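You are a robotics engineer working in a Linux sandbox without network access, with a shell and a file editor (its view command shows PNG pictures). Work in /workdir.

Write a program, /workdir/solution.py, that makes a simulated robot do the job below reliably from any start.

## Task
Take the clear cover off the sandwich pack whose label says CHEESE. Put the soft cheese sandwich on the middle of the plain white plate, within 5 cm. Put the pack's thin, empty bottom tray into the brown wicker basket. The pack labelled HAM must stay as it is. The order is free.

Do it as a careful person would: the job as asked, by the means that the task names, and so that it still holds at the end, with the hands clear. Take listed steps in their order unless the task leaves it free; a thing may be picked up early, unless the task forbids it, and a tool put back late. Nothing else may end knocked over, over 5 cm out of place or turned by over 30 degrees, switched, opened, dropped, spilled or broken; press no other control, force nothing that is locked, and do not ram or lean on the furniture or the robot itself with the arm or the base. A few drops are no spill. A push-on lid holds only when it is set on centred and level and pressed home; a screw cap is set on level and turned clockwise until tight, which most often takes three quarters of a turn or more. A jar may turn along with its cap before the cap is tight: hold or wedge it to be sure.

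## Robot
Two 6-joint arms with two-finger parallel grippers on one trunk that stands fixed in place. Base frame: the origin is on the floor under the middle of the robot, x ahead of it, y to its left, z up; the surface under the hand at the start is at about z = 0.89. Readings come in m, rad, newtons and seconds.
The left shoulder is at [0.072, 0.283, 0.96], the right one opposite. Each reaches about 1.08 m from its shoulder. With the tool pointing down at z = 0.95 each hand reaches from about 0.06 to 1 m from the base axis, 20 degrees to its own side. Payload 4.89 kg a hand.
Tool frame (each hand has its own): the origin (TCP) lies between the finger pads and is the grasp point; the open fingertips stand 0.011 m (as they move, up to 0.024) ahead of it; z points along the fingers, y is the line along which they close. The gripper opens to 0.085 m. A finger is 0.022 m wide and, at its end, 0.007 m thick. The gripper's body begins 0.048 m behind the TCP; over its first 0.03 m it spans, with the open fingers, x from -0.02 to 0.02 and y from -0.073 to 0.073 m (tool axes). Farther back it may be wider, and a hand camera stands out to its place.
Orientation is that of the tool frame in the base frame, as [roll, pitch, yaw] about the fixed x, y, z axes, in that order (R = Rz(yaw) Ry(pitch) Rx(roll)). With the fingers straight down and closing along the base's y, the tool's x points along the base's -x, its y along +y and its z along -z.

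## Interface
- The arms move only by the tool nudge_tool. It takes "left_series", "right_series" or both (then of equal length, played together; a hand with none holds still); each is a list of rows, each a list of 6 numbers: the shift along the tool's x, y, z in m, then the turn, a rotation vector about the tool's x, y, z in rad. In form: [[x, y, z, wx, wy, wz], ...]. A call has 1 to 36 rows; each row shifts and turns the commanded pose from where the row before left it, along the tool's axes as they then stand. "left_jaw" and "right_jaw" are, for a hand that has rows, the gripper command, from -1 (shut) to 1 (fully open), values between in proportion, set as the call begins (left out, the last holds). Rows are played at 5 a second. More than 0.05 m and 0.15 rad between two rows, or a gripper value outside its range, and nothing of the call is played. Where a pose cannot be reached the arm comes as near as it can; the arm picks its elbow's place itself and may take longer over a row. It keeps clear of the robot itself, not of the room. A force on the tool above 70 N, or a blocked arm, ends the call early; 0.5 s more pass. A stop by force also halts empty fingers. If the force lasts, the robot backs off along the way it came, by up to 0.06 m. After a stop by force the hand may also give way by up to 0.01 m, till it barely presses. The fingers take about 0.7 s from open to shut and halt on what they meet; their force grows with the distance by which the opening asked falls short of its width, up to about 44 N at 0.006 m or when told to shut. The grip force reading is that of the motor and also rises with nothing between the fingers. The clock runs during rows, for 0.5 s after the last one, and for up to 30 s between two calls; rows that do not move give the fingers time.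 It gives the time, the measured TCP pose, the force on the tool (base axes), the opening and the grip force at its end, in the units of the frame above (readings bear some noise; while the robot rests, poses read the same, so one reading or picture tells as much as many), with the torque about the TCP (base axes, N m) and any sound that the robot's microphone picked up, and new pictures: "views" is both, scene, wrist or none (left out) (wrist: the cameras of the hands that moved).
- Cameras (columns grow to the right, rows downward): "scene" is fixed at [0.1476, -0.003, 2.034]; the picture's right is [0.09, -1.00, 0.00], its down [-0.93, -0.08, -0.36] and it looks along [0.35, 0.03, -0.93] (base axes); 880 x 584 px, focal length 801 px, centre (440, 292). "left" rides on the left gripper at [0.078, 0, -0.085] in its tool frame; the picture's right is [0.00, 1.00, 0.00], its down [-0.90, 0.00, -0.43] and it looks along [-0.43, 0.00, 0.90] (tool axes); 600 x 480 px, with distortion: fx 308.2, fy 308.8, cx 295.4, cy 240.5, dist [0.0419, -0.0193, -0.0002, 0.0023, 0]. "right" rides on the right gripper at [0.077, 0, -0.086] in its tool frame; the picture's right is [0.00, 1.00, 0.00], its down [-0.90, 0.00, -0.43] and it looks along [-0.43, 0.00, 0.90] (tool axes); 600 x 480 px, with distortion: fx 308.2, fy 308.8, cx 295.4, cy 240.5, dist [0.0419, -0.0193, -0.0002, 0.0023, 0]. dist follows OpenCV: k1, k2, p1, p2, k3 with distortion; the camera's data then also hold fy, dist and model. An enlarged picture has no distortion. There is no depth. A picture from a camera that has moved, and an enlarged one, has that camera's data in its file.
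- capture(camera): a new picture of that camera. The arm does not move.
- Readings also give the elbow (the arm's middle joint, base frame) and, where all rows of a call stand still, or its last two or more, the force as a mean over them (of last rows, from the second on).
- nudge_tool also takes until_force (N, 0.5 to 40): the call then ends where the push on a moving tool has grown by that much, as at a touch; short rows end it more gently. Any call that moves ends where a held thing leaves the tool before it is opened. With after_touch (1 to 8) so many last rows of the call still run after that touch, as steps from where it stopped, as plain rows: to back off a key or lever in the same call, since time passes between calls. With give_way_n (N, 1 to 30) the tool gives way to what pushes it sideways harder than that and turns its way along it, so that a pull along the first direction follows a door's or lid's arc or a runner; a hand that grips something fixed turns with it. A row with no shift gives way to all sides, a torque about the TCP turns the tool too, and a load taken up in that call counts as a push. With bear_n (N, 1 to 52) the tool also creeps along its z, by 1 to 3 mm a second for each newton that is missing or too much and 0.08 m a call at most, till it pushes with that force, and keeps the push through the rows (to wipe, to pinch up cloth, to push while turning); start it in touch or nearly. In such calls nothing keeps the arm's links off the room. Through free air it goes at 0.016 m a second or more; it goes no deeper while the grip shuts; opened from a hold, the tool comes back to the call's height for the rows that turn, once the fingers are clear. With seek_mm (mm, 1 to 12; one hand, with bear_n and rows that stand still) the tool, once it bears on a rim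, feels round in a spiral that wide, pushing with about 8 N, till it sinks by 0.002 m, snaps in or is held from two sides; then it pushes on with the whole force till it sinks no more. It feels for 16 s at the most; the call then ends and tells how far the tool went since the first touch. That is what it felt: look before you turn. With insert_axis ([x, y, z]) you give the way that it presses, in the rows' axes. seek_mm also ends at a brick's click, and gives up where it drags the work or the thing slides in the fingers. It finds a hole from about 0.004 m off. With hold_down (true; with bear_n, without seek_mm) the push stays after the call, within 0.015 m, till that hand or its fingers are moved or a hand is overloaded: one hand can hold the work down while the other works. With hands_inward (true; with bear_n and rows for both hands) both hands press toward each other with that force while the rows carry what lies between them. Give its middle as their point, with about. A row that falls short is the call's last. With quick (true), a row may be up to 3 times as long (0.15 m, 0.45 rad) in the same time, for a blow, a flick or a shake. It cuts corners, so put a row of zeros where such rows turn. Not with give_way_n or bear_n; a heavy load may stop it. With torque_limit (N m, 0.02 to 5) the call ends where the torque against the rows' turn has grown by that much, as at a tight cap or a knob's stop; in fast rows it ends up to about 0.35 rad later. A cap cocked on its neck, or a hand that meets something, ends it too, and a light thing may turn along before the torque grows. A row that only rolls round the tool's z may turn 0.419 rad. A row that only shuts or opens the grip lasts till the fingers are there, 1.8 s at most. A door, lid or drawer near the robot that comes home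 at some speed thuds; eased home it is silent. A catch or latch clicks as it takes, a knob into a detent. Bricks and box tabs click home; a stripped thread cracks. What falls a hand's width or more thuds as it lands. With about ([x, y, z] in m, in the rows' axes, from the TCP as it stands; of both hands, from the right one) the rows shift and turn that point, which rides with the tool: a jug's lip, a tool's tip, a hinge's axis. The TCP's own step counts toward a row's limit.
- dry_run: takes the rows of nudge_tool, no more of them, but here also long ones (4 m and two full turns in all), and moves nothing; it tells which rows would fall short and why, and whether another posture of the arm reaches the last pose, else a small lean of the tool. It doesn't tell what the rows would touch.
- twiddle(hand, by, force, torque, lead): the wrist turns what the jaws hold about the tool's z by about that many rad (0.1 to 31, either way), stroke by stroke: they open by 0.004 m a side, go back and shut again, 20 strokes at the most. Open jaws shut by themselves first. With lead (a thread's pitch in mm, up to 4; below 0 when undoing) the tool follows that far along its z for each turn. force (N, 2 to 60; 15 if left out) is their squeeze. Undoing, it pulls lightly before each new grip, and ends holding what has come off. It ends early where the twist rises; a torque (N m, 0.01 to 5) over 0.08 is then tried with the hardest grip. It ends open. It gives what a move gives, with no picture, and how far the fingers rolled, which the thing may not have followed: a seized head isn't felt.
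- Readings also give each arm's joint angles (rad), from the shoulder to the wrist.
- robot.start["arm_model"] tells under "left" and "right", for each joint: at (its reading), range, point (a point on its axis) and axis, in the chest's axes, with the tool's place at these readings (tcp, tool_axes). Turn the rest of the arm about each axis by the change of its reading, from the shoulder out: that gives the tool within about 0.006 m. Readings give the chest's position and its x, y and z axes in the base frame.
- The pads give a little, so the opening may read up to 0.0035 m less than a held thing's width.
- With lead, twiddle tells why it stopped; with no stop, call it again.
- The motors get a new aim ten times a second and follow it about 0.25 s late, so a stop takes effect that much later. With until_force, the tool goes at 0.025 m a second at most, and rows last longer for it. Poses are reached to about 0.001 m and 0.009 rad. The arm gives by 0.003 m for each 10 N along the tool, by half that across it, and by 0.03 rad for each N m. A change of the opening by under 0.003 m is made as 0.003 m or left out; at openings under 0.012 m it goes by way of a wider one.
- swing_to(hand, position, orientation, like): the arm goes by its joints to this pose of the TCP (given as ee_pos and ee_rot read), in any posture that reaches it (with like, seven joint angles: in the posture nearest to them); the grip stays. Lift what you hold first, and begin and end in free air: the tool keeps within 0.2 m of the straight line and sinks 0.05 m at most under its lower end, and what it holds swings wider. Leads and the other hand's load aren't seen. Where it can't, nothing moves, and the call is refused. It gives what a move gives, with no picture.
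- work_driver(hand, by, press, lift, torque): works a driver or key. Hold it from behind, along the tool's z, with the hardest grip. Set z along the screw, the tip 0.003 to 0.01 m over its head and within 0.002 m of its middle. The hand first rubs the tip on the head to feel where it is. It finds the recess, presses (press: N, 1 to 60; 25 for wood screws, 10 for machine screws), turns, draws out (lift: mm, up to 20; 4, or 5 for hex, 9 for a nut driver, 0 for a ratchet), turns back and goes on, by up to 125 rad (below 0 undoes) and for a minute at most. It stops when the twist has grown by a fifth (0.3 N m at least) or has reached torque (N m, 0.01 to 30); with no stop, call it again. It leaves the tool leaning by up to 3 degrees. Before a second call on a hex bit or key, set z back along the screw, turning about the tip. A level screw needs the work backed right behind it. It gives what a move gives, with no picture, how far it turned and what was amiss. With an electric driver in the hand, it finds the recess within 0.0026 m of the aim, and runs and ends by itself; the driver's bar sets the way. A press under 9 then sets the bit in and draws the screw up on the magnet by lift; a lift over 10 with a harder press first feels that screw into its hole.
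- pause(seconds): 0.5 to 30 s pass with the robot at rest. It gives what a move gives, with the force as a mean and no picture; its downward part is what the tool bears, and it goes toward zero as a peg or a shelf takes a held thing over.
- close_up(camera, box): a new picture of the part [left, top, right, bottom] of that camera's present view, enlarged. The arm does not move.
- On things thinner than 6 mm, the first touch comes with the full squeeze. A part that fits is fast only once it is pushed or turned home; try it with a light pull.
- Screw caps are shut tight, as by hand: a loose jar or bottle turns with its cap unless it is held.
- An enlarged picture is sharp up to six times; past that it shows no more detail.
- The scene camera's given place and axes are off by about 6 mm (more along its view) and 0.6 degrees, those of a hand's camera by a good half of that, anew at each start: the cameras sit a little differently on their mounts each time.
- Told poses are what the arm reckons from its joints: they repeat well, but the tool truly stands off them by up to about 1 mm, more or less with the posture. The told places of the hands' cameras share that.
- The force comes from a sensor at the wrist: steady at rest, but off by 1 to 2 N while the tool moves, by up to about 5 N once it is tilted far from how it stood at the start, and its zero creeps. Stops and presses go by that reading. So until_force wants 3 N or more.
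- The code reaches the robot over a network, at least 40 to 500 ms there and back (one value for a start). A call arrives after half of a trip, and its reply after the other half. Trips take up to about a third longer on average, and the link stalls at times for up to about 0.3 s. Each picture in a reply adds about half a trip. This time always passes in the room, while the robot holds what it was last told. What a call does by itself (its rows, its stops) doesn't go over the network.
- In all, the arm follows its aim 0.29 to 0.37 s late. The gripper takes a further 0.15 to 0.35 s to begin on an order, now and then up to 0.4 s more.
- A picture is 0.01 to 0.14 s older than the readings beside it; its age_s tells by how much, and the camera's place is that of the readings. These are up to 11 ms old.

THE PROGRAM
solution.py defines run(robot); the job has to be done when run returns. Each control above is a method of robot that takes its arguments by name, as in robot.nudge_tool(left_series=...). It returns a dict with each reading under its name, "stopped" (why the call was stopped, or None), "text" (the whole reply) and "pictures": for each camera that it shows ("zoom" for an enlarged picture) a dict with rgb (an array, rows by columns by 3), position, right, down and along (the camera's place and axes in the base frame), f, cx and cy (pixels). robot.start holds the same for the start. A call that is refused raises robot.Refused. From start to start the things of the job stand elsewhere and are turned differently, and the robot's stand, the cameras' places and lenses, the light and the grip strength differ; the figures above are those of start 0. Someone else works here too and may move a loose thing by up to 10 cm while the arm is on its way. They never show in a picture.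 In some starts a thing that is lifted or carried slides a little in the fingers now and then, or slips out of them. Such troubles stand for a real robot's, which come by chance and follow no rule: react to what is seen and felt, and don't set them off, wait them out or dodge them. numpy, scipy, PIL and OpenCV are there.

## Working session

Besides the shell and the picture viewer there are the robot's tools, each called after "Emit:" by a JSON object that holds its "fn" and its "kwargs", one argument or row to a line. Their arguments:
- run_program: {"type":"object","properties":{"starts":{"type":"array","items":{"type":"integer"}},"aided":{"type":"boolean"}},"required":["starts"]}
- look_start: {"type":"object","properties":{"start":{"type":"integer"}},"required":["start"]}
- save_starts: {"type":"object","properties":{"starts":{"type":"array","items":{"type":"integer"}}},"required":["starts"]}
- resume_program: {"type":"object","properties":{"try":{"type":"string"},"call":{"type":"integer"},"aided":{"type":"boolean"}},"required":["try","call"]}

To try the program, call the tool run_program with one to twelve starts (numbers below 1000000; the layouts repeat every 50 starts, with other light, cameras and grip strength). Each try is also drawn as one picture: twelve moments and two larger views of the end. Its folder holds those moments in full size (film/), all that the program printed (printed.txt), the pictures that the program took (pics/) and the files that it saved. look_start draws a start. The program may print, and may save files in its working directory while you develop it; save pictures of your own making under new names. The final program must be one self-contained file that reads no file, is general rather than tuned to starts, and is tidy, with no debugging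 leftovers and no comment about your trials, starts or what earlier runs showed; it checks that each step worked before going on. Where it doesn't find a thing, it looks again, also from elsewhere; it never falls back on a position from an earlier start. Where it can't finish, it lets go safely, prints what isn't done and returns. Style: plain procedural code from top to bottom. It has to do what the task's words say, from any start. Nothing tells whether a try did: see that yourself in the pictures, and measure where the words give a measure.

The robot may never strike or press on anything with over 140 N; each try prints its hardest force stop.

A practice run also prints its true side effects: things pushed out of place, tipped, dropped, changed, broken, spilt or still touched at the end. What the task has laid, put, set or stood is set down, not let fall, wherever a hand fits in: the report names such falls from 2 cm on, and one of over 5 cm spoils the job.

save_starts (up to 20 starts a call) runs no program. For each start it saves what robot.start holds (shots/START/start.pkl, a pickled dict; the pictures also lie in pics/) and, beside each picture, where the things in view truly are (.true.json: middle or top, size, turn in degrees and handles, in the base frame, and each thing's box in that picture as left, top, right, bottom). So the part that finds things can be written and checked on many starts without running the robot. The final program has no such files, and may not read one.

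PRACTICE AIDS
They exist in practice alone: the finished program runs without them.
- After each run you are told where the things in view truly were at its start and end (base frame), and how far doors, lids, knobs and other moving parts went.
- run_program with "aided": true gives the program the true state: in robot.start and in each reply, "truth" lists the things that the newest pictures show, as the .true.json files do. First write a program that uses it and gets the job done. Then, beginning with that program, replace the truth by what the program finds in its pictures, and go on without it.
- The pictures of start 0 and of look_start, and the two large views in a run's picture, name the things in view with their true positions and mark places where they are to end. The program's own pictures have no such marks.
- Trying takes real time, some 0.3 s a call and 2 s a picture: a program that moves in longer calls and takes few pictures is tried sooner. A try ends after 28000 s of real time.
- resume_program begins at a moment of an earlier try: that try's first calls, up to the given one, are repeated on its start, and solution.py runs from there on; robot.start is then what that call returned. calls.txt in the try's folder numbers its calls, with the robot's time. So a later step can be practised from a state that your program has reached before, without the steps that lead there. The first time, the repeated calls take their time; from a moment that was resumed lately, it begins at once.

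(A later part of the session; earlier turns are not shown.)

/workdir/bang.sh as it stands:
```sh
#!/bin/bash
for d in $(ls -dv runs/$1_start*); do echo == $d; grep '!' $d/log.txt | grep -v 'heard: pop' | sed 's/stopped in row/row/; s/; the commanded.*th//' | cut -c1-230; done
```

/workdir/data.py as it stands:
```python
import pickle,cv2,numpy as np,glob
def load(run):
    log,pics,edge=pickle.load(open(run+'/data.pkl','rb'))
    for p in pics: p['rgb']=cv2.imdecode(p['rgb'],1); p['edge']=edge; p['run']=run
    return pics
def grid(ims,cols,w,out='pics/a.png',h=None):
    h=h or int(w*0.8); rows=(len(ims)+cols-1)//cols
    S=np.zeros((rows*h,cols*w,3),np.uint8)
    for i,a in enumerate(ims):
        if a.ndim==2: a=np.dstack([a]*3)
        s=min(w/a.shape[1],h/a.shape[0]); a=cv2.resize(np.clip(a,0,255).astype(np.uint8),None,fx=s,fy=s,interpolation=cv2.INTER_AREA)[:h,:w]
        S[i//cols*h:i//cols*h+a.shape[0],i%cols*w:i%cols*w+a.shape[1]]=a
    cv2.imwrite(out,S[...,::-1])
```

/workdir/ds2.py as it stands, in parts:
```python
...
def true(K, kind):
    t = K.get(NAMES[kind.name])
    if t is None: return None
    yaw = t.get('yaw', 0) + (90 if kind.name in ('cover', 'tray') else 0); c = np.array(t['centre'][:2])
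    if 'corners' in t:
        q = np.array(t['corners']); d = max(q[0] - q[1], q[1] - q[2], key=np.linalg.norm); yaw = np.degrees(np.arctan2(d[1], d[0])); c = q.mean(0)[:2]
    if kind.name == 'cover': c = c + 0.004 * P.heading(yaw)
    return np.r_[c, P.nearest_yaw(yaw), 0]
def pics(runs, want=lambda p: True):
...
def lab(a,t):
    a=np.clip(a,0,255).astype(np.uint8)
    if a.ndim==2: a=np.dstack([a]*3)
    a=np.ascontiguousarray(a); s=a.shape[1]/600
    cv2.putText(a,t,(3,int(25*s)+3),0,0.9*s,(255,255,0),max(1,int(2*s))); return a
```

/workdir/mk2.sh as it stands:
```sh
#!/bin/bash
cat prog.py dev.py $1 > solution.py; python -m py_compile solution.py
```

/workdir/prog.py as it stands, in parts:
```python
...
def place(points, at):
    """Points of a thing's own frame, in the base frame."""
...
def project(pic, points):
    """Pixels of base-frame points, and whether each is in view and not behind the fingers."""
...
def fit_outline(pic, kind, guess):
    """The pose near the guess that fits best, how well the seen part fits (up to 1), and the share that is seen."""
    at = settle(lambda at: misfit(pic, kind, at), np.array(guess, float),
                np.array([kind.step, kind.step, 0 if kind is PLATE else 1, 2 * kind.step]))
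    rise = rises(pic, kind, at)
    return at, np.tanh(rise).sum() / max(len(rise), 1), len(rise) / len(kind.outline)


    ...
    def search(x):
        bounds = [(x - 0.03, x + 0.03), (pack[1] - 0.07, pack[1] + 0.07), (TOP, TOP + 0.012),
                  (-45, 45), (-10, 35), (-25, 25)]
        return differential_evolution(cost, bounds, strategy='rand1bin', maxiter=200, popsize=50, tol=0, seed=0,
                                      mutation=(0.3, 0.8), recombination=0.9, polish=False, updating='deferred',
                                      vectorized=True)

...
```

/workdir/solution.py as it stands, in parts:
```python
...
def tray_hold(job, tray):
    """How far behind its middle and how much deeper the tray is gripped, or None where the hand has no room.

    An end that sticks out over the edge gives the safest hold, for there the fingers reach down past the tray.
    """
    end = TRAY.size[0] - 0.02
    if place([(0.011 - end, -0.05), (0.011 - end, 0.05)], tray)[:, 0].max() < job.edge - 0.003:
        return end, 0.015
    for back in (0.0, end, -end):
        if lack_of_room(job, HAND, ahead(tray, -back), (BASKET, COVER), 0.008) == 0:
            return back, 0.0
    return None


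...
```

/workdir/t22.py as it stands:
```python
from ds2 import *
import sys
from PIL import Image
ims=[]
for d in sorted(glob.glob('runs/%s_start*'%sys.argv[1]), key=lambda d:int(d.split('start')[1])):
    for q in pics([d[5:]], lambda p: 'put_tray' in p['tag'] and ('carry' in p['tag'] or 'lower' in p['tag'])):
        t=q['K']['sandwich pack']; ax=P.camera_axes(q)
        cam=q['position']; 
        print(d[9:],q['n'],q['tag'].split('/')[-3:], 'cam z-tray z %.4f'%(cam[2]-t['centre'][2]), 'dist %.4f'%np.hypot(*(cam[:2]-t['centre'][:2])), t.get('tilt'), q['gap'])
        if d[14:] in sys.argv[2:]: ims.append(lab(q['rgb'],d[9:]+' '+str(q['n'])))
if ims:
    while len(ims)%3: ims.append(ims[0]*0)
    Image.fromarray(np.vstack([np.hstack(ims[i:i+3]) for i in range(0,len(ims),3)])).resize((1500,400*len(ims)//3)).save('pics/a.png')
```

```bash
cd /workdir; python - <<'EOF'
from ds2 import *
import re
for R in ('037','038','042','047'):
  for d in sorted(glob.glob('runs/%s_start*'%R), key=lambda d:int(d.split('start')[1])):
    L=open(d+'/log.txt').read().split('\n')
    def z(pat,h): return ' '.join('%.0f'%(1000*(float(re.search(h+r' \[(.*?)\]',l).group(1).split(',')[2])-0.89)) for l in L if pat in l)
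    T=[q['K']['sandwich pack'].get('tilt') for q in pics([d[5:]], lambda p: 'put_tray' in p['tag'] and 'carry' in p['tag'])]
    S=['%.0f'%(1000*(q['position'][2]-q['K']['cheese sandwich']['centre'][2])) for q in pics([d[5:]], lambda p: 'put_sand' in p['tag'] and ('carry' in p['tag'] or 'grasp/lower' in p['tag']))]
    print(d[5:].ljust(13),'pack',z('move<lower<bring','R').ljust(8),'cover',(z('move<lower<take_cover','L')+z('move<lower<set_cover','L')).ljust(6),'sand',z('move<lower<put_sand','L').ljust(4),S,'tray',z('move<lower<lower_tray','R'),T,'LOST' if any('left the tool' in l and 'put_tray' in l for l in L) else '')
EOF
```

```text
037_start4    pack 63       cover 53     sand 48   ['100', '102'] tray 23 [1] 
037_start7    pack 70 62    cover 53     sand 48   ['102', '105'] tray 26 [0] 
037_start23   pack 63       cover 53     sand 48   ['103', '104'] tray 25 [1] 
037_start24   pack 62       cover 54     sand 47   ['102', '105'] tray 24 [0, 0, 6] LOST
037_start25   pack 62       cover 53     sand 48   ['106', '108'] tray 25 [0] 
037_start26   pack 63       cover 54     sand 46   ['100', '102'] tray 23 [0] 
037_start27   pack 63       cover 57     sand 46   ['96', '98'] tray 23 [0] 
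037_start28   pack 62       cover 54     sand 48   ['104', '107'] tray 23 [0, 0, 1] LOST
037_start29   pack 62       cover 53     sand 49   ['105', '108'] tray 23 [1] 
037_start30   pack 62       cover 54     sand 48   ['103', '106'] tray 24 [0] 
037_start31   pack 63       cover 53     sand 49   ['103', '105'] tray 23 [0] 
037_start32   pack 62       cover 53     sand 48   ['101', '102'] tray 24 [0] 
038_start33   pack 63       cover 53     sand 49   ['107', '110'] tray 24 [1] 
038_start34   pack 62       cover 54     sand 48   ['98', '101'] tray 28 [0] 
038_start35   pack 63       cover 54     sand 49   ['104', '107'] tray 23 [0] 
038_start36   pack 63       cover 53     sand 48   ['107', '109'] tray 23 [0] 
038_start37   pack 63       cover 56     sand 48   ['106', '109'] tray 25 [1] 
038_start38   pack 63       cover 53     sand 49   ['104', '106'] tray 24 [1] 
038_start39   pack 71 62    cover 54     sand 48   ['102', '105'] tray 24 [0] 
038_start51   pack 63       cover 53     sand 49   ['101', '105'] tray 27 [0] 
038_start52   pack 63       cover 60     sand 48   ['110', '112'] tray 24 [0, 0] LOST
038_start56   pack 62       cover 53     sand 48   ['104', '107'] tray 26 [0] 
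038_start60   pack 62       cover 53     sand 47   ['103', '105'] tray 26 [1, 1, 0] LOST
038_start61   pack 62       cover 54     sand 48   ['97', '99'] tray 24 [0] 
042_start8    pack 70 62    cover 53     sand 47   ['102', '104'] tray 22 [1, 0] 
042_start24   pack 63       cover 54     sand 49   ['102', '105'] tray 22 [1, 1] 
042_start28   pack 63       cover 54     sand 49   ['105', '108'] tray 22 [1, 0] 
042_start36   pack 63       cover 53     sand 48   ['106', '109'] tray 23 [1, 1] 
042_start52   pack 70 63    cover 57     sand 48   ['110', '112'] tray 23 [10, 9] 
042_start60   pack 62       cover 54     sand 48   ['104', '107'] tray 23 [2, 2] 
047_start100  pack 62       cover 53     sand 48   ['105', '108'] tray 23 [1, 1] 
047_start101  pack 63       cover 53     sand 47   ['100', '103'] tray  [0] LOST
047_start102  pack 63       cover 54     sand 47   ['102', '104'] tray 68 [3, 6] LOST
047_start103  pack 63       cover 54     sand 48   ['100', '103'] tray 23 [11, 11] 
047_start104  pack 63       cover 53     sand 47   ['102', '103'] tray 23 [4, 3] 
047_start105  pack 63       cover 53     sand 47   ['106', '109'] tray 23 [4, 4] 
047_start106  pack 62       cover 56     sand 48   ['105', '107'] tray 98 [3, 2] LOST
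047_start107  pack 62       cover 62     sand 48   ['104', '107'] tray 23 [5, 5] 
047_start108  pack 63       cover 53     sand 48   ['107', '108'] tray 23 [1, 1] 
047_start109  pack 70 63    cover 54     sand 47   ['100', '102'] tray 22 [4, 4] 
047_start110  pack 63       cover 53     sand 47   ['107', '108'] tray 23 [1, 1] 
047_start111  pack 63       cover 53     sand 46   ['101', '103'] tray 23 [1, 1] 
```

```bash
cd /workdir; ls runs/047_start101 runs/047_start101/film; cat runs/047_start101/calls.txt | tail -12 | cut -c1-260; grep -h "DROP" runs/043_start*/log.txt | cut -c1-230 | head -8
```

```text
runs/047_start101:
calls.txt
data.pkl
film
film.png
log.txt
pics
printed.txt
solution.py

runs/047_start101/film:
00_0s.png
01_14s.png
02_33s.png
03_46s.png
04_63s.png
05_75s.png
06_93s.png
07_105s.png
08_130s.png
09_145s.png
10_176s.png
11_185s.png
64 158.9 s nudge_tool
65 162.6 s nudge_tool
66 165.0 s nudge_tool
67 168.3 s nudge_tool
68 170.5 s nudge_tool
69 175.8 s nudge_tool
70 177.2 s nudge_tool
71 178.2 s nudge_tool
72 179.4 s nudge_tool
73 181.0 s nudge_tool
74 182.3 s nudge_tool
75 185.1 s nudge_tool
 74  177.1 ! DROP put_tray_in_basket 0.029 [ 0.5978 -0.2991 39.0682  1.0586] [('sandwich pack', [0.62, -0.232, 0.894], 121.0, 180), ('wicker basket', [0.763, -0.301, 0.939], -117.0, 0)]
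 87  200.2 ! DROP put_tray_in_basket 0.029 [ 0.6108 -0.2913 46.2942  1.0543] [('sandwich pack', [0.581, -0.149, 0.894], -81.0, 0), ('wicker basket', [0.763, -0.301, 0.939], -117.0, 0)]
 72  159.9 ! DROP put_tray_in_basket 0.033 [ 0.5001 -0.2035  6.068   1.0572] [('sandwich pack', [0.55, -0.157, 0.895], 124.0, 180), ('wicker basket', [0.651, -0.307, 0.939], 12.0, 0)]
 73  180.1 ! DROP put_tray_in_basket 0.048 [ 0.5249 -0.2918 25.2699  1.0503] [('sandwich pack', [0.544, -0.234, 0.894], -40.0, 0), ('wicker basket', [0.714, -0.313, 0.939], 74.0, 0)]
 86  203.4 ! DROP put_tray_in_basket 0.035 [ 0.5962 -0.2649 58.6423  1.0514] [('sandwich pack', [0.562, -0.19, 0.894], 160.0, 180), ('wicker basket', [0.714, -0.313, 0.939], 74.0, 0)]
 76  210.9 ! DROP put_tray_in_basket 0.022 [ 0.5534 -0.2569  6.5549  1.0583] [('sandwich pack', [0.596, -0.186, 0.894], 100.0, 180), ('wicker basket', [0.727, -0.344, 0.939], 11.0, 0)]
 98  273.8 ! DROP put_tray_in_basket 0.033 [ 0.5624 -0.2651 10.4622  1.0489] [('sandwich pack', [0.631, -0.208, 0.895], -52.0, 0), ('wicker basket', [0.727, -0.344, 0.939], 11.0, 0)]
 73  167.3 ! DROP put_tray_in_basket 0.075 [ 0.5137 -0.2971 21.9352  1.0519] [('sandwich pack', [0.622, -0.233, 0.894], -24.0, 0), ('wicker basket', [0.745, -0.316, 0.939], 54.0, 0)]
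```

```bash
cd /workdir; ./mk2.sh; sed -i 's/        return end, 0.015/        return end, 0.025/' solution.py; grep -n "return end" solution.py
```

```text
900:        return end, 0.025
```

Emit:
{"fn": "run_program", "kwargs": {
  "starts": [101,102,106],
  "aided": true
}}

```text
start 101: the program ran to its end; ended at 194 s after 78 calls; force stops 0; side effects: none; picture: runs/048_start101/film.png
truly, at the start (base frame, m): sandwich pack middle [0.57, -0.05, 0.894], turned -90.0 degrees; cheese sandwich middle [0.569, -0.051, 0.915]; side plate middle [0.633, 0.18, 0.9], turned 81.0 degrees; wicker basket middle [0.763, -0.301, 0.939], turned -117.0 degrees; sandwich pack cover middle [0.566, -0.05, 0.939], turned -90.0 degrees
truly, at the end (base frame, m): sandwich pack middle [0.763, -0.302, 0.9], turned -27.0 degrees; cheese sandwich middle [0.635, 0.18, 0.918]; side plate middle [0.633, 0.18, 0.9], turned 81.0 degrees; wicker basket middle [0.763, -0.301, 0.939], turned -117.0 degrees; fork middle [0.527, -0.691, 0.907], turned -37.0 degrees; fork middle [0.508, -0.715, 0.903], turned -34.0 degrees; spotted plate middle [0.5, -0.75, 0.899], turned -90.0 degrees; sandwich pack cover middle [0.706, 0.535, 0.939], turned -96.0 degrees; ham sandwich middle [0.71, 0.535, 0.916]; microwave door middle [0.675, -0.752, 1.043], turned to 0.0 degrees (shut 0.0, open 98.0); mug middle [0.67, 0.665, 0.937], turned -140.0 degrees; sandwich pack middle [0.71, 0.535, 0.894], turned -96.0 degrees
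truly, parts that move: microwave door turns from 0 (shut) to 98 (open) degrees: 0 at the start, 0 to 0 on the way, 0 at the end
The job is done.

start 102: the program ran to its end; ended at 251 s after 96 calls; force stops 0; side effects: none; picture: runs/048_start102/film.png
truly, at the start (base frame, m): sandwich pack middle [0.62, -0.1, 0.894], turned -90.0 degrees; cheese sandwich middle [0.619, -0.1, 0.915]; side plate middle [0.604, 0.155, 0.9], turned 3.0 degrees; wicker basket middle [0.765, -0.407, 0.939], turned 22.0 degrees; sandwich pack cover middle [0.616, -0.1, 0.939], turned -90.0 degrees
truly, at the end (base frame, m): sandwich pack middle [0.767, -0.405, 0.9], turned -69.0 degrees; cheese sandwich middle [0.607, 0.154, 0.918]; side plate middle [0.604, 0.155, 0.9], turned 3.0 degrees; wicker basket middle [0.765, -0.407, 0.939], turned 22.0 degrees; fork middle [0.577, -0.741, 0.907], turned -37.0 degrees; fork middle [0.559, -0.765, 0.903], turned -34.0 degrees; mug middle [0.72, 0.615, 0.937], turned -140.0 degrees; sandwich pack cover middle [0.756, 0.485, 0.939], turned -96.0 degrees; spotted plate middle [0.55, -0.8, 0.899], turned -90.0 degrees; ham sandwich middle [0.76, 0.485, 0.916]
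truly, parts that move: microwave door turns from 0 (shut) to 98 (open) degrees: 0 at the start, 0 to 0 on the way, 0 at the end
The job is done.

start 106: the program ran to its end; ended at 234 s after 89 calls; force stops 0; side effects: none; picture: runs/048_start106/film.png
truly, at the start (base frame, m): sandwich pack middle [0.67, -0.15, 0.894], turned -90.0 degrees; cheese sandwich middle [0.669, -0.151, 0.915]; side plate middle [0.836, 0.131, 0.9], turned 93.0 degrees; wicker basket middle [0.743, -0.501, 0.939], turned -92.0 degrees; sandwich pack cover middle [0.666, -0.15, 0.939], turned -90.0 degrees
truly, at the end (base frame, m): sandwich pack middle [0.741, -0.5, 0.9], turned -2.0 degrees; cheese sandwich middle [0.84, 0.131, 0.918]; side plate middle [0.836, 0.131, 0.9], turned 93.0 degrees; wicker basket middle [0.743, -0.501, 0.939], turned -92.0 degrees
truly, parts that move: microwave door turns from 0 (shut) to 98 (open) degrees: 0 at the start, 0 to 0 on the way, 0 at the end
The job is done.
```

```bash
cd /workdir; ./bang.sh 048 | cut -c1-230; python t22.py 048; for s in 102 106; do grep "put_tray\|tray_hold" runs/048_start$s/log.txt | grep -v "view_from\|travel" | sed 's/L \[[^R]*R/R/' | cut -c1-130 | head -14; echo; done
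```

```text
== runs/048_start101
== runs/048_start102
 71  187.6 ! move<carry<put_tray_in_basket L [0.3784, 0.4794, 1.1483] 0.0852 0.0 R [0.6258, -0.383, 1.0605] 0.0645 0.1 row 20 (right hand): the held thing left the tool
 71  187.6 ! carry  False 
 90  241.0 ! move<carry<put_tray_in_basket L [0.3784, 0.4795, 1.1483] 0.0852 0.1 R [0.7659, -0.4053, 1.0683] 0.0633 0.1 row 15 (right hand): the held thing left the tool
 90  241.0 ! carry  False 
== runs/048_start106
start101 68 ['grasp', 'lower', 'move'] cam z-tray z 0.0705 dist 0.1392 0 0.0853
start101 70 ['put_tray_in_basket', 'carry', 'move'] cam z-tray z 0.0737 dist 0.1405 3 0.0695
start101 71 ['lower_tray_into_basket', 'carry', 'move'] cam z-tray z 0.0737 dist 0.1417 3 0.0695
start102 69 ['grasp', 'lower', 'move'] cam z-tray z 0.0740 dist 0.1362 0 0.0852
start102 71 ['put_tray_in_basket', 'carry', 'move'] cam z-tray z 0.2501 dist 0.1247 0 0.0645
start102 88 ['grasp', 'lower', 'move'] cam z-tray z 0.0986 dist 0.0756 0 0.0849
start102 90 ['put_tray_in_basket', 'carry', 'move'] cam z-tray z 0.2403 dist 0.0759 0 0.0633
start106 79 ['grasp', 'lower', 'move'] cam z-tray z 0.0764 dist 0.1421 0 0.0853
start106 81 ['put_tray_in_basket', 'carry', 'move'] cam z-tray z 0.0830 dist 0.1402 6 0.0695
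start106 82 ['lower_tray_into_basket', 'carry', 'move'] cam z-tray z 0.0830 dist 0.1401 6 0.0695
 67  174.4 - tray_hold  0.06 0.02 
 68  177.2 . move<grasp<put_tray_in_basket R [0.3726, -0.0975, 0.9466] 0.0852 0.0 
 69  181.1 . move<lower<grasp<put_tray_in_basket R [0.3735, -0.0974, 0.8827] 0.0852 0.0 
 70  182.8 . set_jaws<grasp<put_tray_in_basket R [0.3735, -0.0974, 0.8829] 0.0696 24.9 
 71  187.6 ! move<carry<put_tray_in_basket R [0.6258, -0.383, 1.0605] 0.0645 0.1 stopped in row 20 (right hand): the held thing le
 72  189.2 . set_jaws<release<put_tray_in_basket R [0.6255, -0.3831, 1.0604] 0.0804 0.2 
 73  190.3 . move<release<put_tray_in_basket R [0.6255, -0.3831, 1.0605] 0.0804 0.2 
 74  191.9 . set_jaws<release<put_tray_in_basket R [0.6256, -0.3831, 1.0605] 0.0852 0.0 
 77  197.8 - tray_hold  None 
 78  200.3 . set_jaws<push_tray_free<put_tray_in_basket R [0.6362, -0.3085, 1.05] 0.0 34.6 
 80  209.6 . move<lower<push_tray_free<put_tray_in_basket R [0.7383, -0.274, 0.9155] 0.0 34.3 
 81  216.9 . move<push_tray_free<put_tray_in_basket R [0.5861, -0.3247, 0.9151] 0.0 34.6 
 83  220.9 . set_jaws<push_tray_free<put_tray_in_basket R [0.5864, -0.3248, 1.0398] 0.0849 0.1 
 86  229.0 - tray_hold  0.0 0.0 

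 77  201.2 - tray_hold  0.06 0.02 
 78  204.1 . move<grasp<put_tray_in_basket R [0.4207, -0.1485, 0.9474] 0.0853 0.1 
 79  207.9 . move<lower<grasp<put_tray_in_basket R [0.4212, -0.1484, 0.8817] 0.0853 0.0 
 80  210.1 . set_jaws<grasp<put_tray_in_basket R [0.4212, -0.1484, 0.8819] 0.0693 19.8 
 81  215.6 . move<carry<put_tray_in_basket R [0.7396, -0.5596, 1.07] 0.0695 18.9 
 82  217.4 . move<carry<lower_tray_into_basket<put_tray_in_basket R [0.7389, -0.5593, 1.0204] 0.0695 18.9 
 83  223.1 . move<lower<lower_tray_into_basket<put_tray_in_basket R [0.7399, -0.5592, 0.9124] 0.0695 19.2 stopped in row 22 (right
 84  224.6 . set_jaws<release<put_tray_in_basket R [0.7398, -0.5592, 0.9124] 0.0808 0.0 
 85  226.6 . move<release<put_tray_in_basket R [0.7397, -0.5589, 1.0397] 0.0808 0.0 
 86  228.1 . set_jaws<release<put_tray_in_basket R [0.7395, -0.5588, 1.0399] 0.0853 0.0 
```

```bash
cd /workdir; ./mk2.sh; grep -n "return end" solution.py
```

```text
900:        return end, 0.015
```

Emit:
{"fn": "run_program", "kwargs": {
  "starts": [112,113,114,115,116,117,118,119,120,121,122,123],
  "aided": true
}}

```text
start 112: the program ran to its end; ended at 235 s after 86 calls; force stops 0; side effects: none; picture: runs/049_start112/film.png
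truly, at the start (base frame, m): sandwich pack middle [0.57, -0.15, 0.894], turned -90.0 degrees; cheese sandwich middle [0.569, -0.151, 0.915]; side plate middle [0.486, 0.082, 0.9], turned -166.0 degrees; wicker basket middle [0.659, -0.364, 0.939], turned 118.0 degrees; sandwich pack cover middle [0.566, -0.15, 0.939], turned -90.0 degrees
truly, at the end (base frame, m): sandwich pack middle [0.658, -0.363, 0.9], turned -152.0 degrees; cheese sandwich middle [0.49, 0.081, 0.918]; side plate middle [0.486, 0.082, 0.9], turned -166.0 degrees; wicker basket middle [0.659, -0.364, 0.939], turned 118.0 degrees; mug middle [0.67, 0.565, 0.937], turned -140.0 degrees; sandwich pack cover middle [0.706, 0.435, 0.939], turned -96.0 degrees; ham sandwich middle [0.71, 0.435, 0.916]; sandwich pack middle [0.71, 0.435, 0.894], turned -96.0 degrees; fork middle [0.527, -0.791, 0.907], turned -37.0 degrees; fork middle [0.508, -0.815, 0.903], turned -34.0 degrees
The job is done.

start 113: the program ran to its end; ended at 203 s after 79 calls; force stops 0; side effects: none; picture: runs/049_start113/film.png
truly, at the start (base frame, m): sandwich pack middle [0.62, -0.15, 0.894], turned -90.0 degrees; cheese sandwich middle [0.619, -0.151, 0.915]; side plate middle [0.813, 0.1, 0.9], turned -11.0 degrees; wicker basket middle [0.852, -0.431, 0.939], turned 97.0 degrees; sandwich pack cover middle [0.616, -0.15, 0.939], turned -90.0 degrees
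truly, at the end (base frame, m): sandwich pack middle [0.851, -0.434, 0.9], turned -173.0 degrees; cheese sandwich middle [0.817, 0.099, 0.918]; side plate middle [0.813, 0.1, 0.9], turned -11.0 degrees; wicker basket middle [0.852, -0.431, 0.939], turned 97.0 degrees; mug middle [0.72, 0.565, 0.937], turned -140.0 degrees; sandwich pack cover middle [0.756, 0.435, 0.939], turned -96.0 degrees; fork middle [0.577, -0.791, 0.907], turned -37.0 degrees; ham sandwich middle [0.76, 0.435, 0.916]
truly, parts that move: microwave door turns from 0 (shut) to 98 (open) degrees: 0 at the start, 0 to 0 on the way, 0 at the end
The job is done.

start 114: the program ran to its end; ended at 187 s after 78 calls; force stops 0; side effects: none; picture: runs/049_start114/film.png
truly, at the start (base frame, m): sandwich pack middle [0.62, -0.1, 0.894], turned -90.0 degrees; cheese sandwich middle [0.619, -0.101, 0.915]; side plate middle [0.542, 0.393, 0.9], turned -4.0 degrees; wicker basket middle [0.726, -0.341, 0.939], turned 124.0 degrees; sandwich pack cover middle [0.616, -0.1, 0.939], turned -90.0 degrees; sandwich pack cover middle [0.756, 0.485, 0.939], turned -96.0 degrees
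truly, at the end (base frame, m): sandwich pack middle [0.726, -0.341, 0.9], turned -146.0 degrees; cheese sandwich middle [0.546, 0.392, 0.918]; side plate middle [0.542, 0.393, 0.9], turned -4.0 degrees; wicker basket middle [0.726, -0.341, 0.939], turned 124.0 degrees; fork middle [0.577, -0.741, 0.907], turned -37.0 degrees; fork middle [0.558, -0.765, 0.903], turned -34.0 degrees; mug middle [0.72, 0.615, 0.937], turned -140.0 degrees; sandwich pack cover middle [0.756, 0.485, 0.939], turned -96.0 degrees; spotted plate middle [0.55, -0.8, 0.899], turned -90.0 degrees; ham sandwich middle [0.76, 0.485, 0.916]
truly, parts that move: top drawer slides from 0 (shut) to 380 (open) mm: 0 at the start, 0 to 0 on the way, 0 at the end
The job is done.

start 115: the program ran to its end; ended at 193 s after 79 calls; force stops 0; side effects: none; picture: runs/049_start115/film.png
truly, at the start (base frame, m): sandwich pack middle [0.62, -0.1, 0.894], turned -90.0 degrees; cheese sandwich middle [0.619, -0.101, 0.915]; side plate middle [0.755, 0.093, 0.9], turned -106.0 degrees; wicker basket middle [0.775, -0.369, 0.939], turned -67.0 degrees; sandwich pack cover middle [0.616, -0.1, 0.939], turned -90.0 degrees
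truly, at the end (base frame, m): sandwich pack middle [0.773, -0.371, 0.9], turned -157.0 degrees; cheese sandwich middle [0.757, 0.09, 0.918]; side plate middle [0.755, 0.093, 0.9], turned -106.0 degrees; wicker basket middle [0.775, -0.369, 0.939], turned -67.0 degrees; fork middle [0.577, -0.741, 0.907], turned -37.0 degrees; fork middle [0.558, -0.765, 0.903], turned -34.0 degrees; mug middle [0.72, 0.615, 0.937], turned -140.0 degrees; sandwich pack cover middle [0.756, 0.485, 0.939], turned -96.0 degrees; spotted plate middle [0.55, -0.8, 0.899], turned -90.0 degrees; ham sandwich middle [0.76, 0.485, 0.916]
truly, parts that move: microwave door turns from 0 (shut) to 98 (open) degrees: 0 at the start, 0 to 0 on the way, 0 at the end
The job is done.

start 116: the program ran to its end; ended at 196 s after 78 calls; force stops 0; side effects: none; picture: runs/049_start116/film.png
truly, at the start (base frame, m): sandwich pack middle [0.62, -0.05, 0.894], turned -90.0 degrees; cheese sandwich middle [0.619, -0.051, 0.915]; side plate middle [0.521, 0.247, 0.9], turned -54.0 degrees; wicker basket middle [0.763, -0.271, 0.939], turned 22.0 degrees; sandwich pack cover middle [0.616, -0.05, 0.939], turned -90.0 degrees
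truly, at the end (base frame, m): sandwich pack middle [0.763, -0.272, 0.9], turned -68.0 degrees; cheese sandwich middle [0.524, 0.247, 0.918]; side plate middle [0.521, 0.247, 0.9], turned -54.0 degrees; wicker basket middle [0.763, -0.271, 0.939], turned 22.0 degrees; fork middle [0.577, -0.691, 0.907], turned -37.0 degrees; fork middle [0.558, -0.715, 0.903], turned -34.0 degrees; spotted plate middle [0.55, -0.75, 0.899], turned -90.0 degrees; sandwich pack cover middle [0.756, 0.535, 0.939], turned -96.0 degrees; ham sandwich middle [0.76, 0.535, 0.916]
The job is done.

start 117: the program ran to its end; ended at 198 s after 79 calls; force stops 0; side effects: none; picture: runs/049_start117/film.png
truly, at the start (base frame, m): sandwich pack middle [0.62, -0.1, 0.894], turned -90.0 degrees; cheese sandwich middle [0.619, -0.101, 0.915]; side plate middle [0.748, 0.112, 0.9], turned 138.0 degrees; wicker basket middle [0.645, -0.317, 0.939], turned 30.0 degrees; sandwich pack cover middle [0.616, -0.1, 0.939], turned -90.0 degrees
truly, at the end (base frame, m): sandwich pack middle [0.645, -0.317, 0.9], turned -61.0 degrees; cheese sandwich middle [0.752, 0.11, 0.918]; side plate middle [0.748, 0.112, 0.9], turned 138.0 degrees; wicker basket middle [0.645, -0.317, 0.939], turned 30.0 degrees; fork middle [0.577, -0.741, 0.907], turned -37.0 degrees; fork middle [0.558, -0.765, 0.903], turned -34.0 degrees; mug middle [0.72, 0.615, 0.937], turned -140.0 degrees; sandwich pack cover middle [0.756, 0.485, 0.939], turned -96.0 degrees; spotted plate middle [0.55, -0.8, 0.899], turned -90.0 degrees; ham sandwich middle [0.76, 0.485, 0.916]
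The job is done.

start 118: the program ran to its end; ended at 202 s after 78 calls; force stops 0; side effects: none; picture: runs/049_start118/film.png
truly, at the start (base frame, m): sandwich pack middle [0.67, -0.1, 0.894], turned -90.0 degrees; cheese sandwich middle [0.669, -0.1, 0.915]; side plate middle [0.737, 0.156, 0.9], turned 153.0 degrees; wicker basket middle [0.943, -0.362, 0.939], turned 125.0 degrees
truly, at the end (base frame, m): sandwich pack middle [0.946, -0.364, 0.9], turned -145.0 degrees; cheese sandwich middle [0.74, 0.156, 0.918]; side plate middle [0.737, 0.156, 0.9], turned 153.0 degrees; wicker basket middle [0.943, -0.362, 0.939], turned 125.0 degrees; fork middle [0.627, -0.741, 0.907], turned -37.0 degrees; fork middle [0.609, -0.765, 0.903], turned -34.0 degrees
The job is done.

start 119: the program ran to its end; ended at 192 s after 78 calls; force stops 0; side effects: none; picture: runs/049_start119/film.png
truly, at the start (base frame, m): sandwich pack middle [0.62, -0.15, 0.894], turned -90.0 degrees; cheese sandwich middle [0.619, -0.151, 0.915]; side plate middle [0.563, 0.04, 0.9], turned -19.0 degrees; wicker basket middle [0.823, -0.414, 0.939], turned 133.0 degrees; sandwich pack cover middle [0.616, -0.15, 0.939], turned -90.0 degrees
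truly, at the end (base frame, m): sandwich pack middle [0.824, -0.415, 0.9], turned -137.0 degrees; cheese sandwich middle [0.565, 0.04, 0.918]; side plate middle [0.563, 0.04, 0.9], turned -19.0 degrees; wicker basket middle [0.823, -0.414, 0.939], turned 133.0 degrees; mug middle [0.72, 0.565, 0.937], turned -140.0 degrees; sandwich pack cover middle [0.756, 0.435, 0.939], turned -96.0 degrees; fork middle [0.577, -0.791, 0.907], turned -37.0 degrees; ham sandwich middle [0.76, 0.435, 0.916]
truly, parts that move: microwave door turns from 0 (shut) to 98 (open) degrees: 0 at the start, 0 to 0 on the way, 0 at the end
The job is done.

start 120: the program ran to its end; ended at 259 s after 94 calls; force stops 0; side effects: none; picture: runs/049_start120/film.png
truly, at the start (base frame, m): sandwich pack middle [0.57, -0.15, 0.894], turned -90.0 degrees; cheese sandwich middle [0.569, -0.15, 0.915]; side plate middle [0.743, 0.15, 0.9], turned 104.0 degrees; wicker basket middle [0.637, -0.483, 0.939], turned -86.0 degrees; sandwich pack cover middle [0.706, 0.435, 0.939], turned -96.0 degrees; ham sandwich middle [0.71, 0.435, 0.916]; sandwich pack cover middle [0.566, -0.15, 0.939], turned -90.0 degrees; sandwich pack middle [0.71, 0.435, 0.894], turned -96.0 degrees
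truly, at the end (base frame, m): sandwich pack middle [0.637, -0.481, 0.9], turned -177.0 degrees; cheese sandwich middle [0.746, 0.149, 0.918]; side plate middle [0.743, 0.15, 0.9], turned 104.0 degrees; wicker basket middle [0.637, -0.483, 0.939], turned -86.0 degrees; mug middle [0.67, 0.565, 0.937], turned -140.0 degrees; sandwich pack cover middle [0.706, 0.435, 0.939], turned -96.0 degrees; ham sandwich middle [0.71, 0.435, 0.916]; sandwich pack middle [0.71, 0.435, 0.894], turned -96.0 degrees; fork middle [0.527, -0.791, 0.907], turned -37.0 degrees; fork middle [0.509, -0.815, 0.903], turned -34.0 degrees
truly, parts that move: microwave door turns from 0 (shut) to 98 (open) degrees: 0 at the start, 0 to 0 on the way, 0 at the end
The job is done.

start 121: the program ran to its end; ended at 210 s after 80 calls; force stops 0; side effects: none; picture: runs/049_start121/film.png
truly, at the start (base frame, m): sandwich pack middle [0.67, -0.1, 0.894], turned -90.0 degrees; cheese sandwich middle [0.669, -0.1, 0.915]; side plate middle [0.677, 0.187, 0.9], turned -70.0 degrees; wicker basket middle [0.647, -0.387, 0.939], turned -113.0 degrees; sandwich pack cover middle [0.666, -0.1, 0.939], turned -90.0 degrees
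truly, at the end (base frame, m): sandwich pack middle [0.648, -0.387, 0.9], turned -23.0 degrees; cheese sandwich middle [0.68, 0.187, 0.918]; side plate middle [0.677, 0.187, 0.9], turned -70.0 degrees; wicker basket middle [0.647, -0.387, 0.939], turned -113.0 degrees; fork middle [0.627, -0.741, 0.907], turned -37.0 degrees; fork middle [0.609, -0.765, 0.903], turned -34.0 degrees
truly, parts that move: microwave door turns from 0 (shut) to 98 (open) degrees: 0 at the start, 0 to 0 on the way, 0 at the end
The job is done.

start 122: the program ran to its end; ended at 197 s after 78 calls; force stops 0; side effects: none; picture: runs/049_start122/film.png
truly, at the start (base frame, m): sandwich pack middle [0.62, -0.1, 0.894], turned -90.0 degrees; cheese sandwich middle [0.619, -0.1, 0.915]; side plate middle [0.487, 0.173, 0.9], turned -86.0 degrees; wicker basket middle [0.864, -0.341, 0.939], turned -178.0 degrees; sandwich pack cover middle [0.616, -0.1, 0.939], turned -90.0 degrees
truly, at the end (base frame, m): sandwich pack middle [0.866, -0.341, 0.9], turned -89.0 degrees; cheese sandwich middle [0.49, 0.172, 0.918]; side plate middle [0.487, 0.173, 0.9], turned -86.0 degrees; wicker basket middle [0.864, -0.341, 0.939], turned -178.0 degrees; fork middle [0.577, -0.741, 0.907], turned -37.0 degrees; fork middle [0.559, -0.765, 0.903], turned -34.0 degrees; mug middle [0.72, 0.615, 0.937], turned -140.0 degrees; sandwich pack cover middle [0.756, 0.485, 0.939], turned -96.0 degrees; spotted plate middle [0.55, -0.8, 0.899], turned -90.0 degrees; ham sandwich middle [0.76, 0.485, 0.916]
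The job is done.

start 123: the program ran to its end; ended at 195 s after 79 calls; force stops 0; side effects: none; picture: runs/049_start123/film.png
truly, at the start (base frame, m): sandwich pack middle [0.57, -0.05, 0.894], turned -90.0 degrees; cheese sandwich middle [0.569, -0.051, 0.915]; side plate middle [0.493, 0.353, 0.9], turned -76.0 degrees; wicker basket middle [0.784, -0.263, 0.939], turned -113.0 degrees; sandwich pack cover middle [0.566, -0.05, 0.939], turned -90.0 degrees
truly, at the end (base frame, m): sandwich pack middle [0.784, -0.263, 0.9], turned -24.0 degrees; cheese sandwich middle [0.495, 0.355, 0.918]; side plate middle [0.493, 0.353, 0.9], turned -76.0 degrees; wicker basket middle [0.784, -0.263, 0.939], turned -113.0 degrees; fork middle [0.527, -0.691, 0.907], turned -37.0 degrees; fork middle [0.508, -0.715, 0.903], turned -34.0 degrees; spotted plate middle [0.5, -0.75, 0.899], turned -90.0 degrees; sandwich pack cover middle [0.706, 0.535, 0.939], turned -96.0 degrees; ham sandwich middle [0.71, 0.535, 0.916]; microwave door middle [0.675, -0.752, 1.043], turned to 0.0 degrees (shut 0.0, open 98.0); mug middle [0.67, 0.665, 0.937], turned -140.0 degrees; sandwich pack middle [0.71, 0.535, 0.894], turned -96.0 degrees
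truly, parts that move: microwave door turns from 0 (shut) to 98 (open) degrees: 0 at the start, 0 to 0 on the way, 0 at the end; top drawer slides from 0 (shut) to 380 (open) mm: 0 at the start, 0 to 0 on the way, 0 at the end
The job is done.
```

```bash
cd /workdir; ./bang.sh 049 | sed 's/L \[[^R]*R/R/' | cut -c1-200; for s in 112 120; do echo; grep -v "^ *[0-9]* *[0-9.]* \. " runs/049_start$s/log.txt | awk '$1<45' | grep -v "via_point\|spot_edge\|scan_outline" | cut -c1-130 | head -40; done
```

```text
== runs/049_start112
 68  181.6 ! grasp tray False 
 72  195.6 ! grasp tray False 
== runs/049_start113
== runs/049_start114
== runs/049_start115
== runs/049_start116
== runs/049_start117
== runs/049_start118
== runs/049_start119
== runs/049_start120
 35   96.4 ! grasp cover False 
== runs/049_start121
== runs/049_start122
== runs/049_start123

  3    8.8 - close_in cover [ 0.5712 -0.1495  0.3019  0.012 ] err 1.2 0.5 0.3
  3    8.8 - read_label  CHEESE 
  4   10.6 - close_in cover [ 0.571  -0.1493  0.2653  0.0119] err 1.0 0.7 0.3
  7   20.6 - calibrate cover True [-1.2652 -0.941   1.228 ]
  9   24.9 - find_edge  0.35427739185999074 
 11   31.0 - close_in basket [  0.6598  -0.3669 -61.8895   0.0013] err 0.8 -2.9 0.1
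 14   39.1 - close_in plate [ 0.4884  0.0817 -0.     -0.0034] err 2.4 -0.3 0.0
 17   48.7 - calibrate plate True [-0.1796 -1.8867 -4.6477]
 18   52.1 - survey  True 
 19   55.4 - close_in cover [ 0.5707 -0.1505  0.2402  0.0106] err 0.7 -0.5 0.2
 20   57.7 - still_there cover True fit 0.90 off [-0.7222  0.1434 -0.202   1.0142]
 21   60.9 - lower  True 
 22   63.1 - grasp cover True 
 23   65.4 - carry  True 
 24   67.5 - lower  True 
 27   72.3 - close_in cover [ 0.3868 -0.1503 -0.1296  0.0107] err 0.8 -0.3 -0.1
 27   72.3 - bring_pack_to_edge  [ 0.3868 -0.1503 -0.1296  0.009 ] 
 31   86.5 - reach_for_tray_end  True 
 32   91.0 - close_in cover [ 0.3846 -0.1508 -0.1561  0.0087] err -1.4 -0.8 -0.2
 33   93.2 - still_there cover True fit 0.94 off [-2.672  -0.0908 -0.241   0.3086]
 34   96.4 - lower  True 
 35   98.0 - grasp cover True 
 37  101.3 ! move<unsnap<take_cover_off L [0.3868, -0.1503, 0.964] 0.0665 17.7 R [0.314, -0.1498, 0.8864] 0.0701 17.4  heard: pop
 38  102.8 - unsnap  True 
 38  102.8 - cover_spot  [ 0.581  -0.1393  0.2653  0.    ] 
 39  105.8 - carry  True 
 40  108.2 - lower  True 
 43  112.9 - close_in cover [ 0.5781 -0.1399 -0.1424 -0.0006] err -1.9 -0.9 -0.1
 43  112.9 - set_cover_aside  True 

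  3    9.7 - close_in cover [ 0.5809 -0.1434 -0.0688  0.0079] err 10.9 6.6 -0.1
  3    9.7 - read_label  CHEESE 
  4   11.4 - close_in cover [ 0.5817 -0.1436 -0.1356  0.0072] err 11.7 6.4 -0.1
  7   21.0 - calibrate cover True [-3.9455 -7.7097 -5.3214]
  9   25.0 - find_edge  0.35335676225979695 
 11   31.9 - close_in basket [  0.6394  -0.4828 -85.5978   0.0012] err 2.4 0.2 0.4
 14   40.5 - close_in plate [0.7392 0.1524 0.     0.0044] err -3.8 2.4 0.0
 17   49.7 - calibrate plate True [-3.0353  0.1949  4.9932]
 18   53.4 - survey  True 
 20   58.3 - close_in cover [ 0.5711 -0.1475 -0.204   0.01  ] err 1.1 2.5 -0.2
 21   60.6 - still_there cover True fit 0.87 off [-0.7135 -0.6845 -0.2171  1.1426]
 22   63.7 - lower  True 
 23   66.0 - grasp cover True 
 24   68.2 - carry  True 
 25   69.7 - lower  True 
 28   74.4 - close_in cover [ 0.3874 -0.1377  0.2823  0.0089] err 2.4 3.3 0.3
 28   74.4 - bring_pack_to_edge  [ 0.3874 -0.1377  0.2823  0.009 ] 
 32   88.2 - reach_for_tray_end  True 
 34   94.1 - close_in cover [ 0.3831 -0.1411  0.0007  0.0088] err -1.9 -0.1 0.0
 35   96.4 - still_there cover False fit 0.54 off [-2.0715 -5.1983  1.1932  5.0567]
 35   96.4 ! grasp cover False 
 40  116.2 - close_in cover [ 0.3868 -0.1379  0.0141  0.01  ] err 1.8 3.1 0.0
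 40  116.2 - bring_pack_to_edge  [ 0.3868 -0.1379  0.0141  0.009 ] 
 44  130.1 - reach_for_tray_end  True 
```

```bash
cd /workdir; awk '$1>=62' runs/049_start112/log.txt | sed 's/L \[[^R]*R/R/' | cut -c1-190 | grep -v "scan_outline\|has_flange"| head -40; awk '$1>=4 && $1<=7' runs/049_start120/log.txt | grep "scan_outline"
```

```text
 62  163.8 . move<travel<view_from<close_in R [0.38, -0.48, 1.1499] 0.0852 0.2 
 62  163.8 - close_in plate [ 0.485   0.0814  0.     -0.0002] err -1.0 -0.6 0.0
 63  165.6 . move<travel<view_from<close_in R [0.38, -0.48, 1.1499] 0.0852 0.2 
 63  165.6 - fit_sandwich sandwich [0.4857 0.0817 2.0274 0.0115] 0.93 err -4.6 0.4 2.0
 63  165.6 - close_in sandwich [0.4857 0.0817 2.0274 0.0115] err -4.6 0.4 2.0
 64  169.0 . move<travel<rest R [0.38, -0.4801, 1.1499] 0.0852 0.2 
 65  171.8 . move<travel<view_from<close_in R [0.6435, -0.3356, 1.1492] 0.0852 0.2 
 65  171.8 - close_in basket [  0.6604  -0.3668 -61.4586   0.0013] err 1.4 -2.8 0.5
 65  171.8 - shows_tray_inside  False 
 66  175.1 . move<travel<view_from<close_in R [0.3877, -0.1503, 1.0494] 0.0852 0.1 
 66  175.1 - close_in tray [ 0.3879 -0.1505 -0.1597 -0.0007] err 1.9 -0.5 -0.2
 66  175.1 - rising_spot  [ 0.3879 -0.1505 -0.1597  0.    ] 
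 66  175.1 - tray_hold  0.06 0.02 
 67  177.8 . move<grasp<put_tray_in_basket R [0.3261, -0.1495, 0.948] 0.0852 0.1 
 67  177.8 - still_there tray True fit 0.98 off [-1.7156  0.0234 -0.1391 -1.3549]
 68  181.6 . move<lower<grasp<put_tray_in_basket R [0.3273, -0.1505, 0.8928] 0.0852 0.1 
 68  181.6 - lower  True 
 68  181.6 - still_there tray False fit 0.35 off [ 1.9038  1.0178 -3.1763  5.3589]
 68  181.6 ! grasp tray False 
 69  185.8 . move<travel<view_from<close_in R [0.6436, -0.3369, 1.1506] 0.0852 0.1 
 69  185.8 - close_in basket [  0.6602  -0.3665 -61.6211   0.0014] err 1.2 -2.5 0.4
 69  185.8 - shows_tray_inside  False 
 70  189.1 . move<travel<view_from<close_in R [0.3872, -0.1493, 1.0504] 0.0852 0.0 
 70  189.1 - close_in tray [ 0.3876 -0.1507 -0.2401 -0.0007] err 1.6 -0.7 -0.2
 70  189.1 - rising_spot  [ 0.3876 -0.1507 -0.2401  0.    ] 
 70  189.1 - tray_hold  0.06 0.02 
 71  191.7 . move<grasp<put_tray_in_basket R [0.3272, -0.1507, 0.9476] 0.0852 0.0 
 71  191.7 - still_there tray True fit 0.98 off [-1.5595  0.0366  0.0371 -1.4481]
 72  195.6 . move<lower<grasp<put_tray_in_basket R [0.3278, -0.1506, 0.8923] 0.0852 0.1 
 72  195.6 - lower  True 
 72  195.6 - still_there tray False fit 0.29 off [ 2.6232  2.1236 -1.61    4.2151]
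 72  195.6 ! grasp tray False 
 73  199.8 . move<travel<view_from<close_in R [0.6425, -0.3345, 1.1508] 0.0852 0.0 
 73  199.8 - close_in basket [  0.6599  -0.3669 -62.2117   0.0009] err 0.9 -2.9 -0.2
 73  199.8 - shows_tray_inside  False 
 74  203.1 . move<travel<view_from<close_in R [0.387, -0.1516, 1.0505] 0.0852 0.1 
 74  203.1 - close_in tray [ 0.388  -0.1507 -0.3088 -0.0011] err 2.0 -0.7 -0.3
 74  203.1 - rising_spot  [ 0.388  -0.1507 -0.3088  0.    ] 
 74  203.1 - tray_hold  0.06 0.02 
 75  205.6 . move<grasp<put_tray_in_basket R [0.3268, -0.1506, 0.9475] 0.0852 0.0 
  4   11.4 - scan_outline cover [ 0.5817 -0.1436 -0.1356  0.0072] 0.91 1.0 err 11.7 6.4 -0.1
  5   14.3 - scan_outline cover [ 0.5809 -0.1515 -0.2106  0.0078] 0.83 1.0 err 10.9 -1.5 -0.2
  6   18.2 - scan_outline cover [ 0.5749 -0.1373 -0.3423  0.0072] 0.81 1.0 err 4.9 12.7 -0.3
  7   21.0 - scan_outline cover [ 0.5807 -0.1436 -0.0649  0.0081] 0.9 1.0 err 10.7 6.4 -0.1
```

```bash
cd /workdir; grep "still_there tray" runs/049_start112/log.txt | tail -1; grep -h "still_there" runs/04[2679]_start*/log.txt | grep -v "<" | awk '{print $5,$6,$8}' | sort -k1,1 -k3,3n | awk '{n[$1]++; if(n[$1]<=7) print}' | tr '\n' ';'; cat > t23.py <<'EOF'
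from ds2 import *
from PIL import Image
ims=[]
for d,ns in (('049_start112',(68,72,76)),('049_start120',(34,35)),('049_start113',(69,))):
  for q in pics([d], lambda p: p['n'] in ns):
    kind=P.TRAY if 'tray' in q['tag'] else P.COVER
    T=true(q['K'],kind); T=np.r_[T[:3],0 if kind is P.TRAY else 0.009]
    a=q['rgb'].copy(); px,seen=P.project(q,P.place(kind.outline[:,:3],T))
    for (u,v),s in zip(px,seen): cv2.circle(a,(int(u),int(v)),2,(0,255,0) if s else (255,0,0),-1)
    print(d,q['n'],q['tag'],P.fit_outline(q,kind,T),T)
    ims.append(lab(a,d+' '+str(q['n'])))
while len(ims)%3: ims.append(ims[0]*0)
Image.fromarray(np.vstack([np.hstack(ims[i:i+3]) for i in range(0,len(ims),3)])).save('pics/a.png')
EOF
echo; python t23.py | cut -c1-260
```

```text
 76  209.4 - still_there tray True fit 0.94 off [-0.2492  0.2264  0.3705 -2.5094]
basket True 0.95;basket True 0.96;basket True 0.96;basket True 0.97;basket True 0.97;basket True 0.98;basket True 0.98;cover False 0.54;cover True 0.79;cover True 0.79;cover True 0.79;cover True 0.80;cover True 0.80;cover True 0.81;sandwich True 0.87;sandwich True 0.88;sandwich True 0.89;sandwich True 0.90;sandwich True 0.90;sandwich True 0.90;sandwich True 0.91;tray False 0.29;tray False 0.35;tray True 0.81;tray True 0.92;tray True 0.92;tray True 0.94;tray True 0.96;
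049_start112 68 put_tray_in_basket/grasp/lower/move (array([ 0.3861, -0.15  , -0.0693, -0.0008]), np.float32(0.9337563), 0.25) [ 0.386 -0.15   0.     0.   ]
049_start112 72 put_tray_in_basket/grasp/lower/move (array([ 0.3872, -0.1511, -0.0599, -0.0026]), np.float32(0.95676166), 0.26666666666666666) [ 0.386 -0.15   0.     0.   ]
049_start112 76 put_tray_in_basket/grasp/lower/move (array([ 0.3864, -0.1501, -0.2085, -0.0006]), np.float32(0.93136436), 0.25) [ 0.386 -0.15   0.     0.   ]
049_start120 34 take_cover_off/close_in/view_from/travel/move (array([ 0.3832, -0.1413, -0.1178,  0.0082]), np.float32(0.92584074), 1.0) [ 0.385 -0.141  0.     0.009]
049_start120 35 take_cover_off/grasp/move (array([ 0.383 , -0.1416, -0.1305,  0.0086]), np.float32(0.85571915), 1.0) [ 0.385 -0.141  0.     0.009]
```

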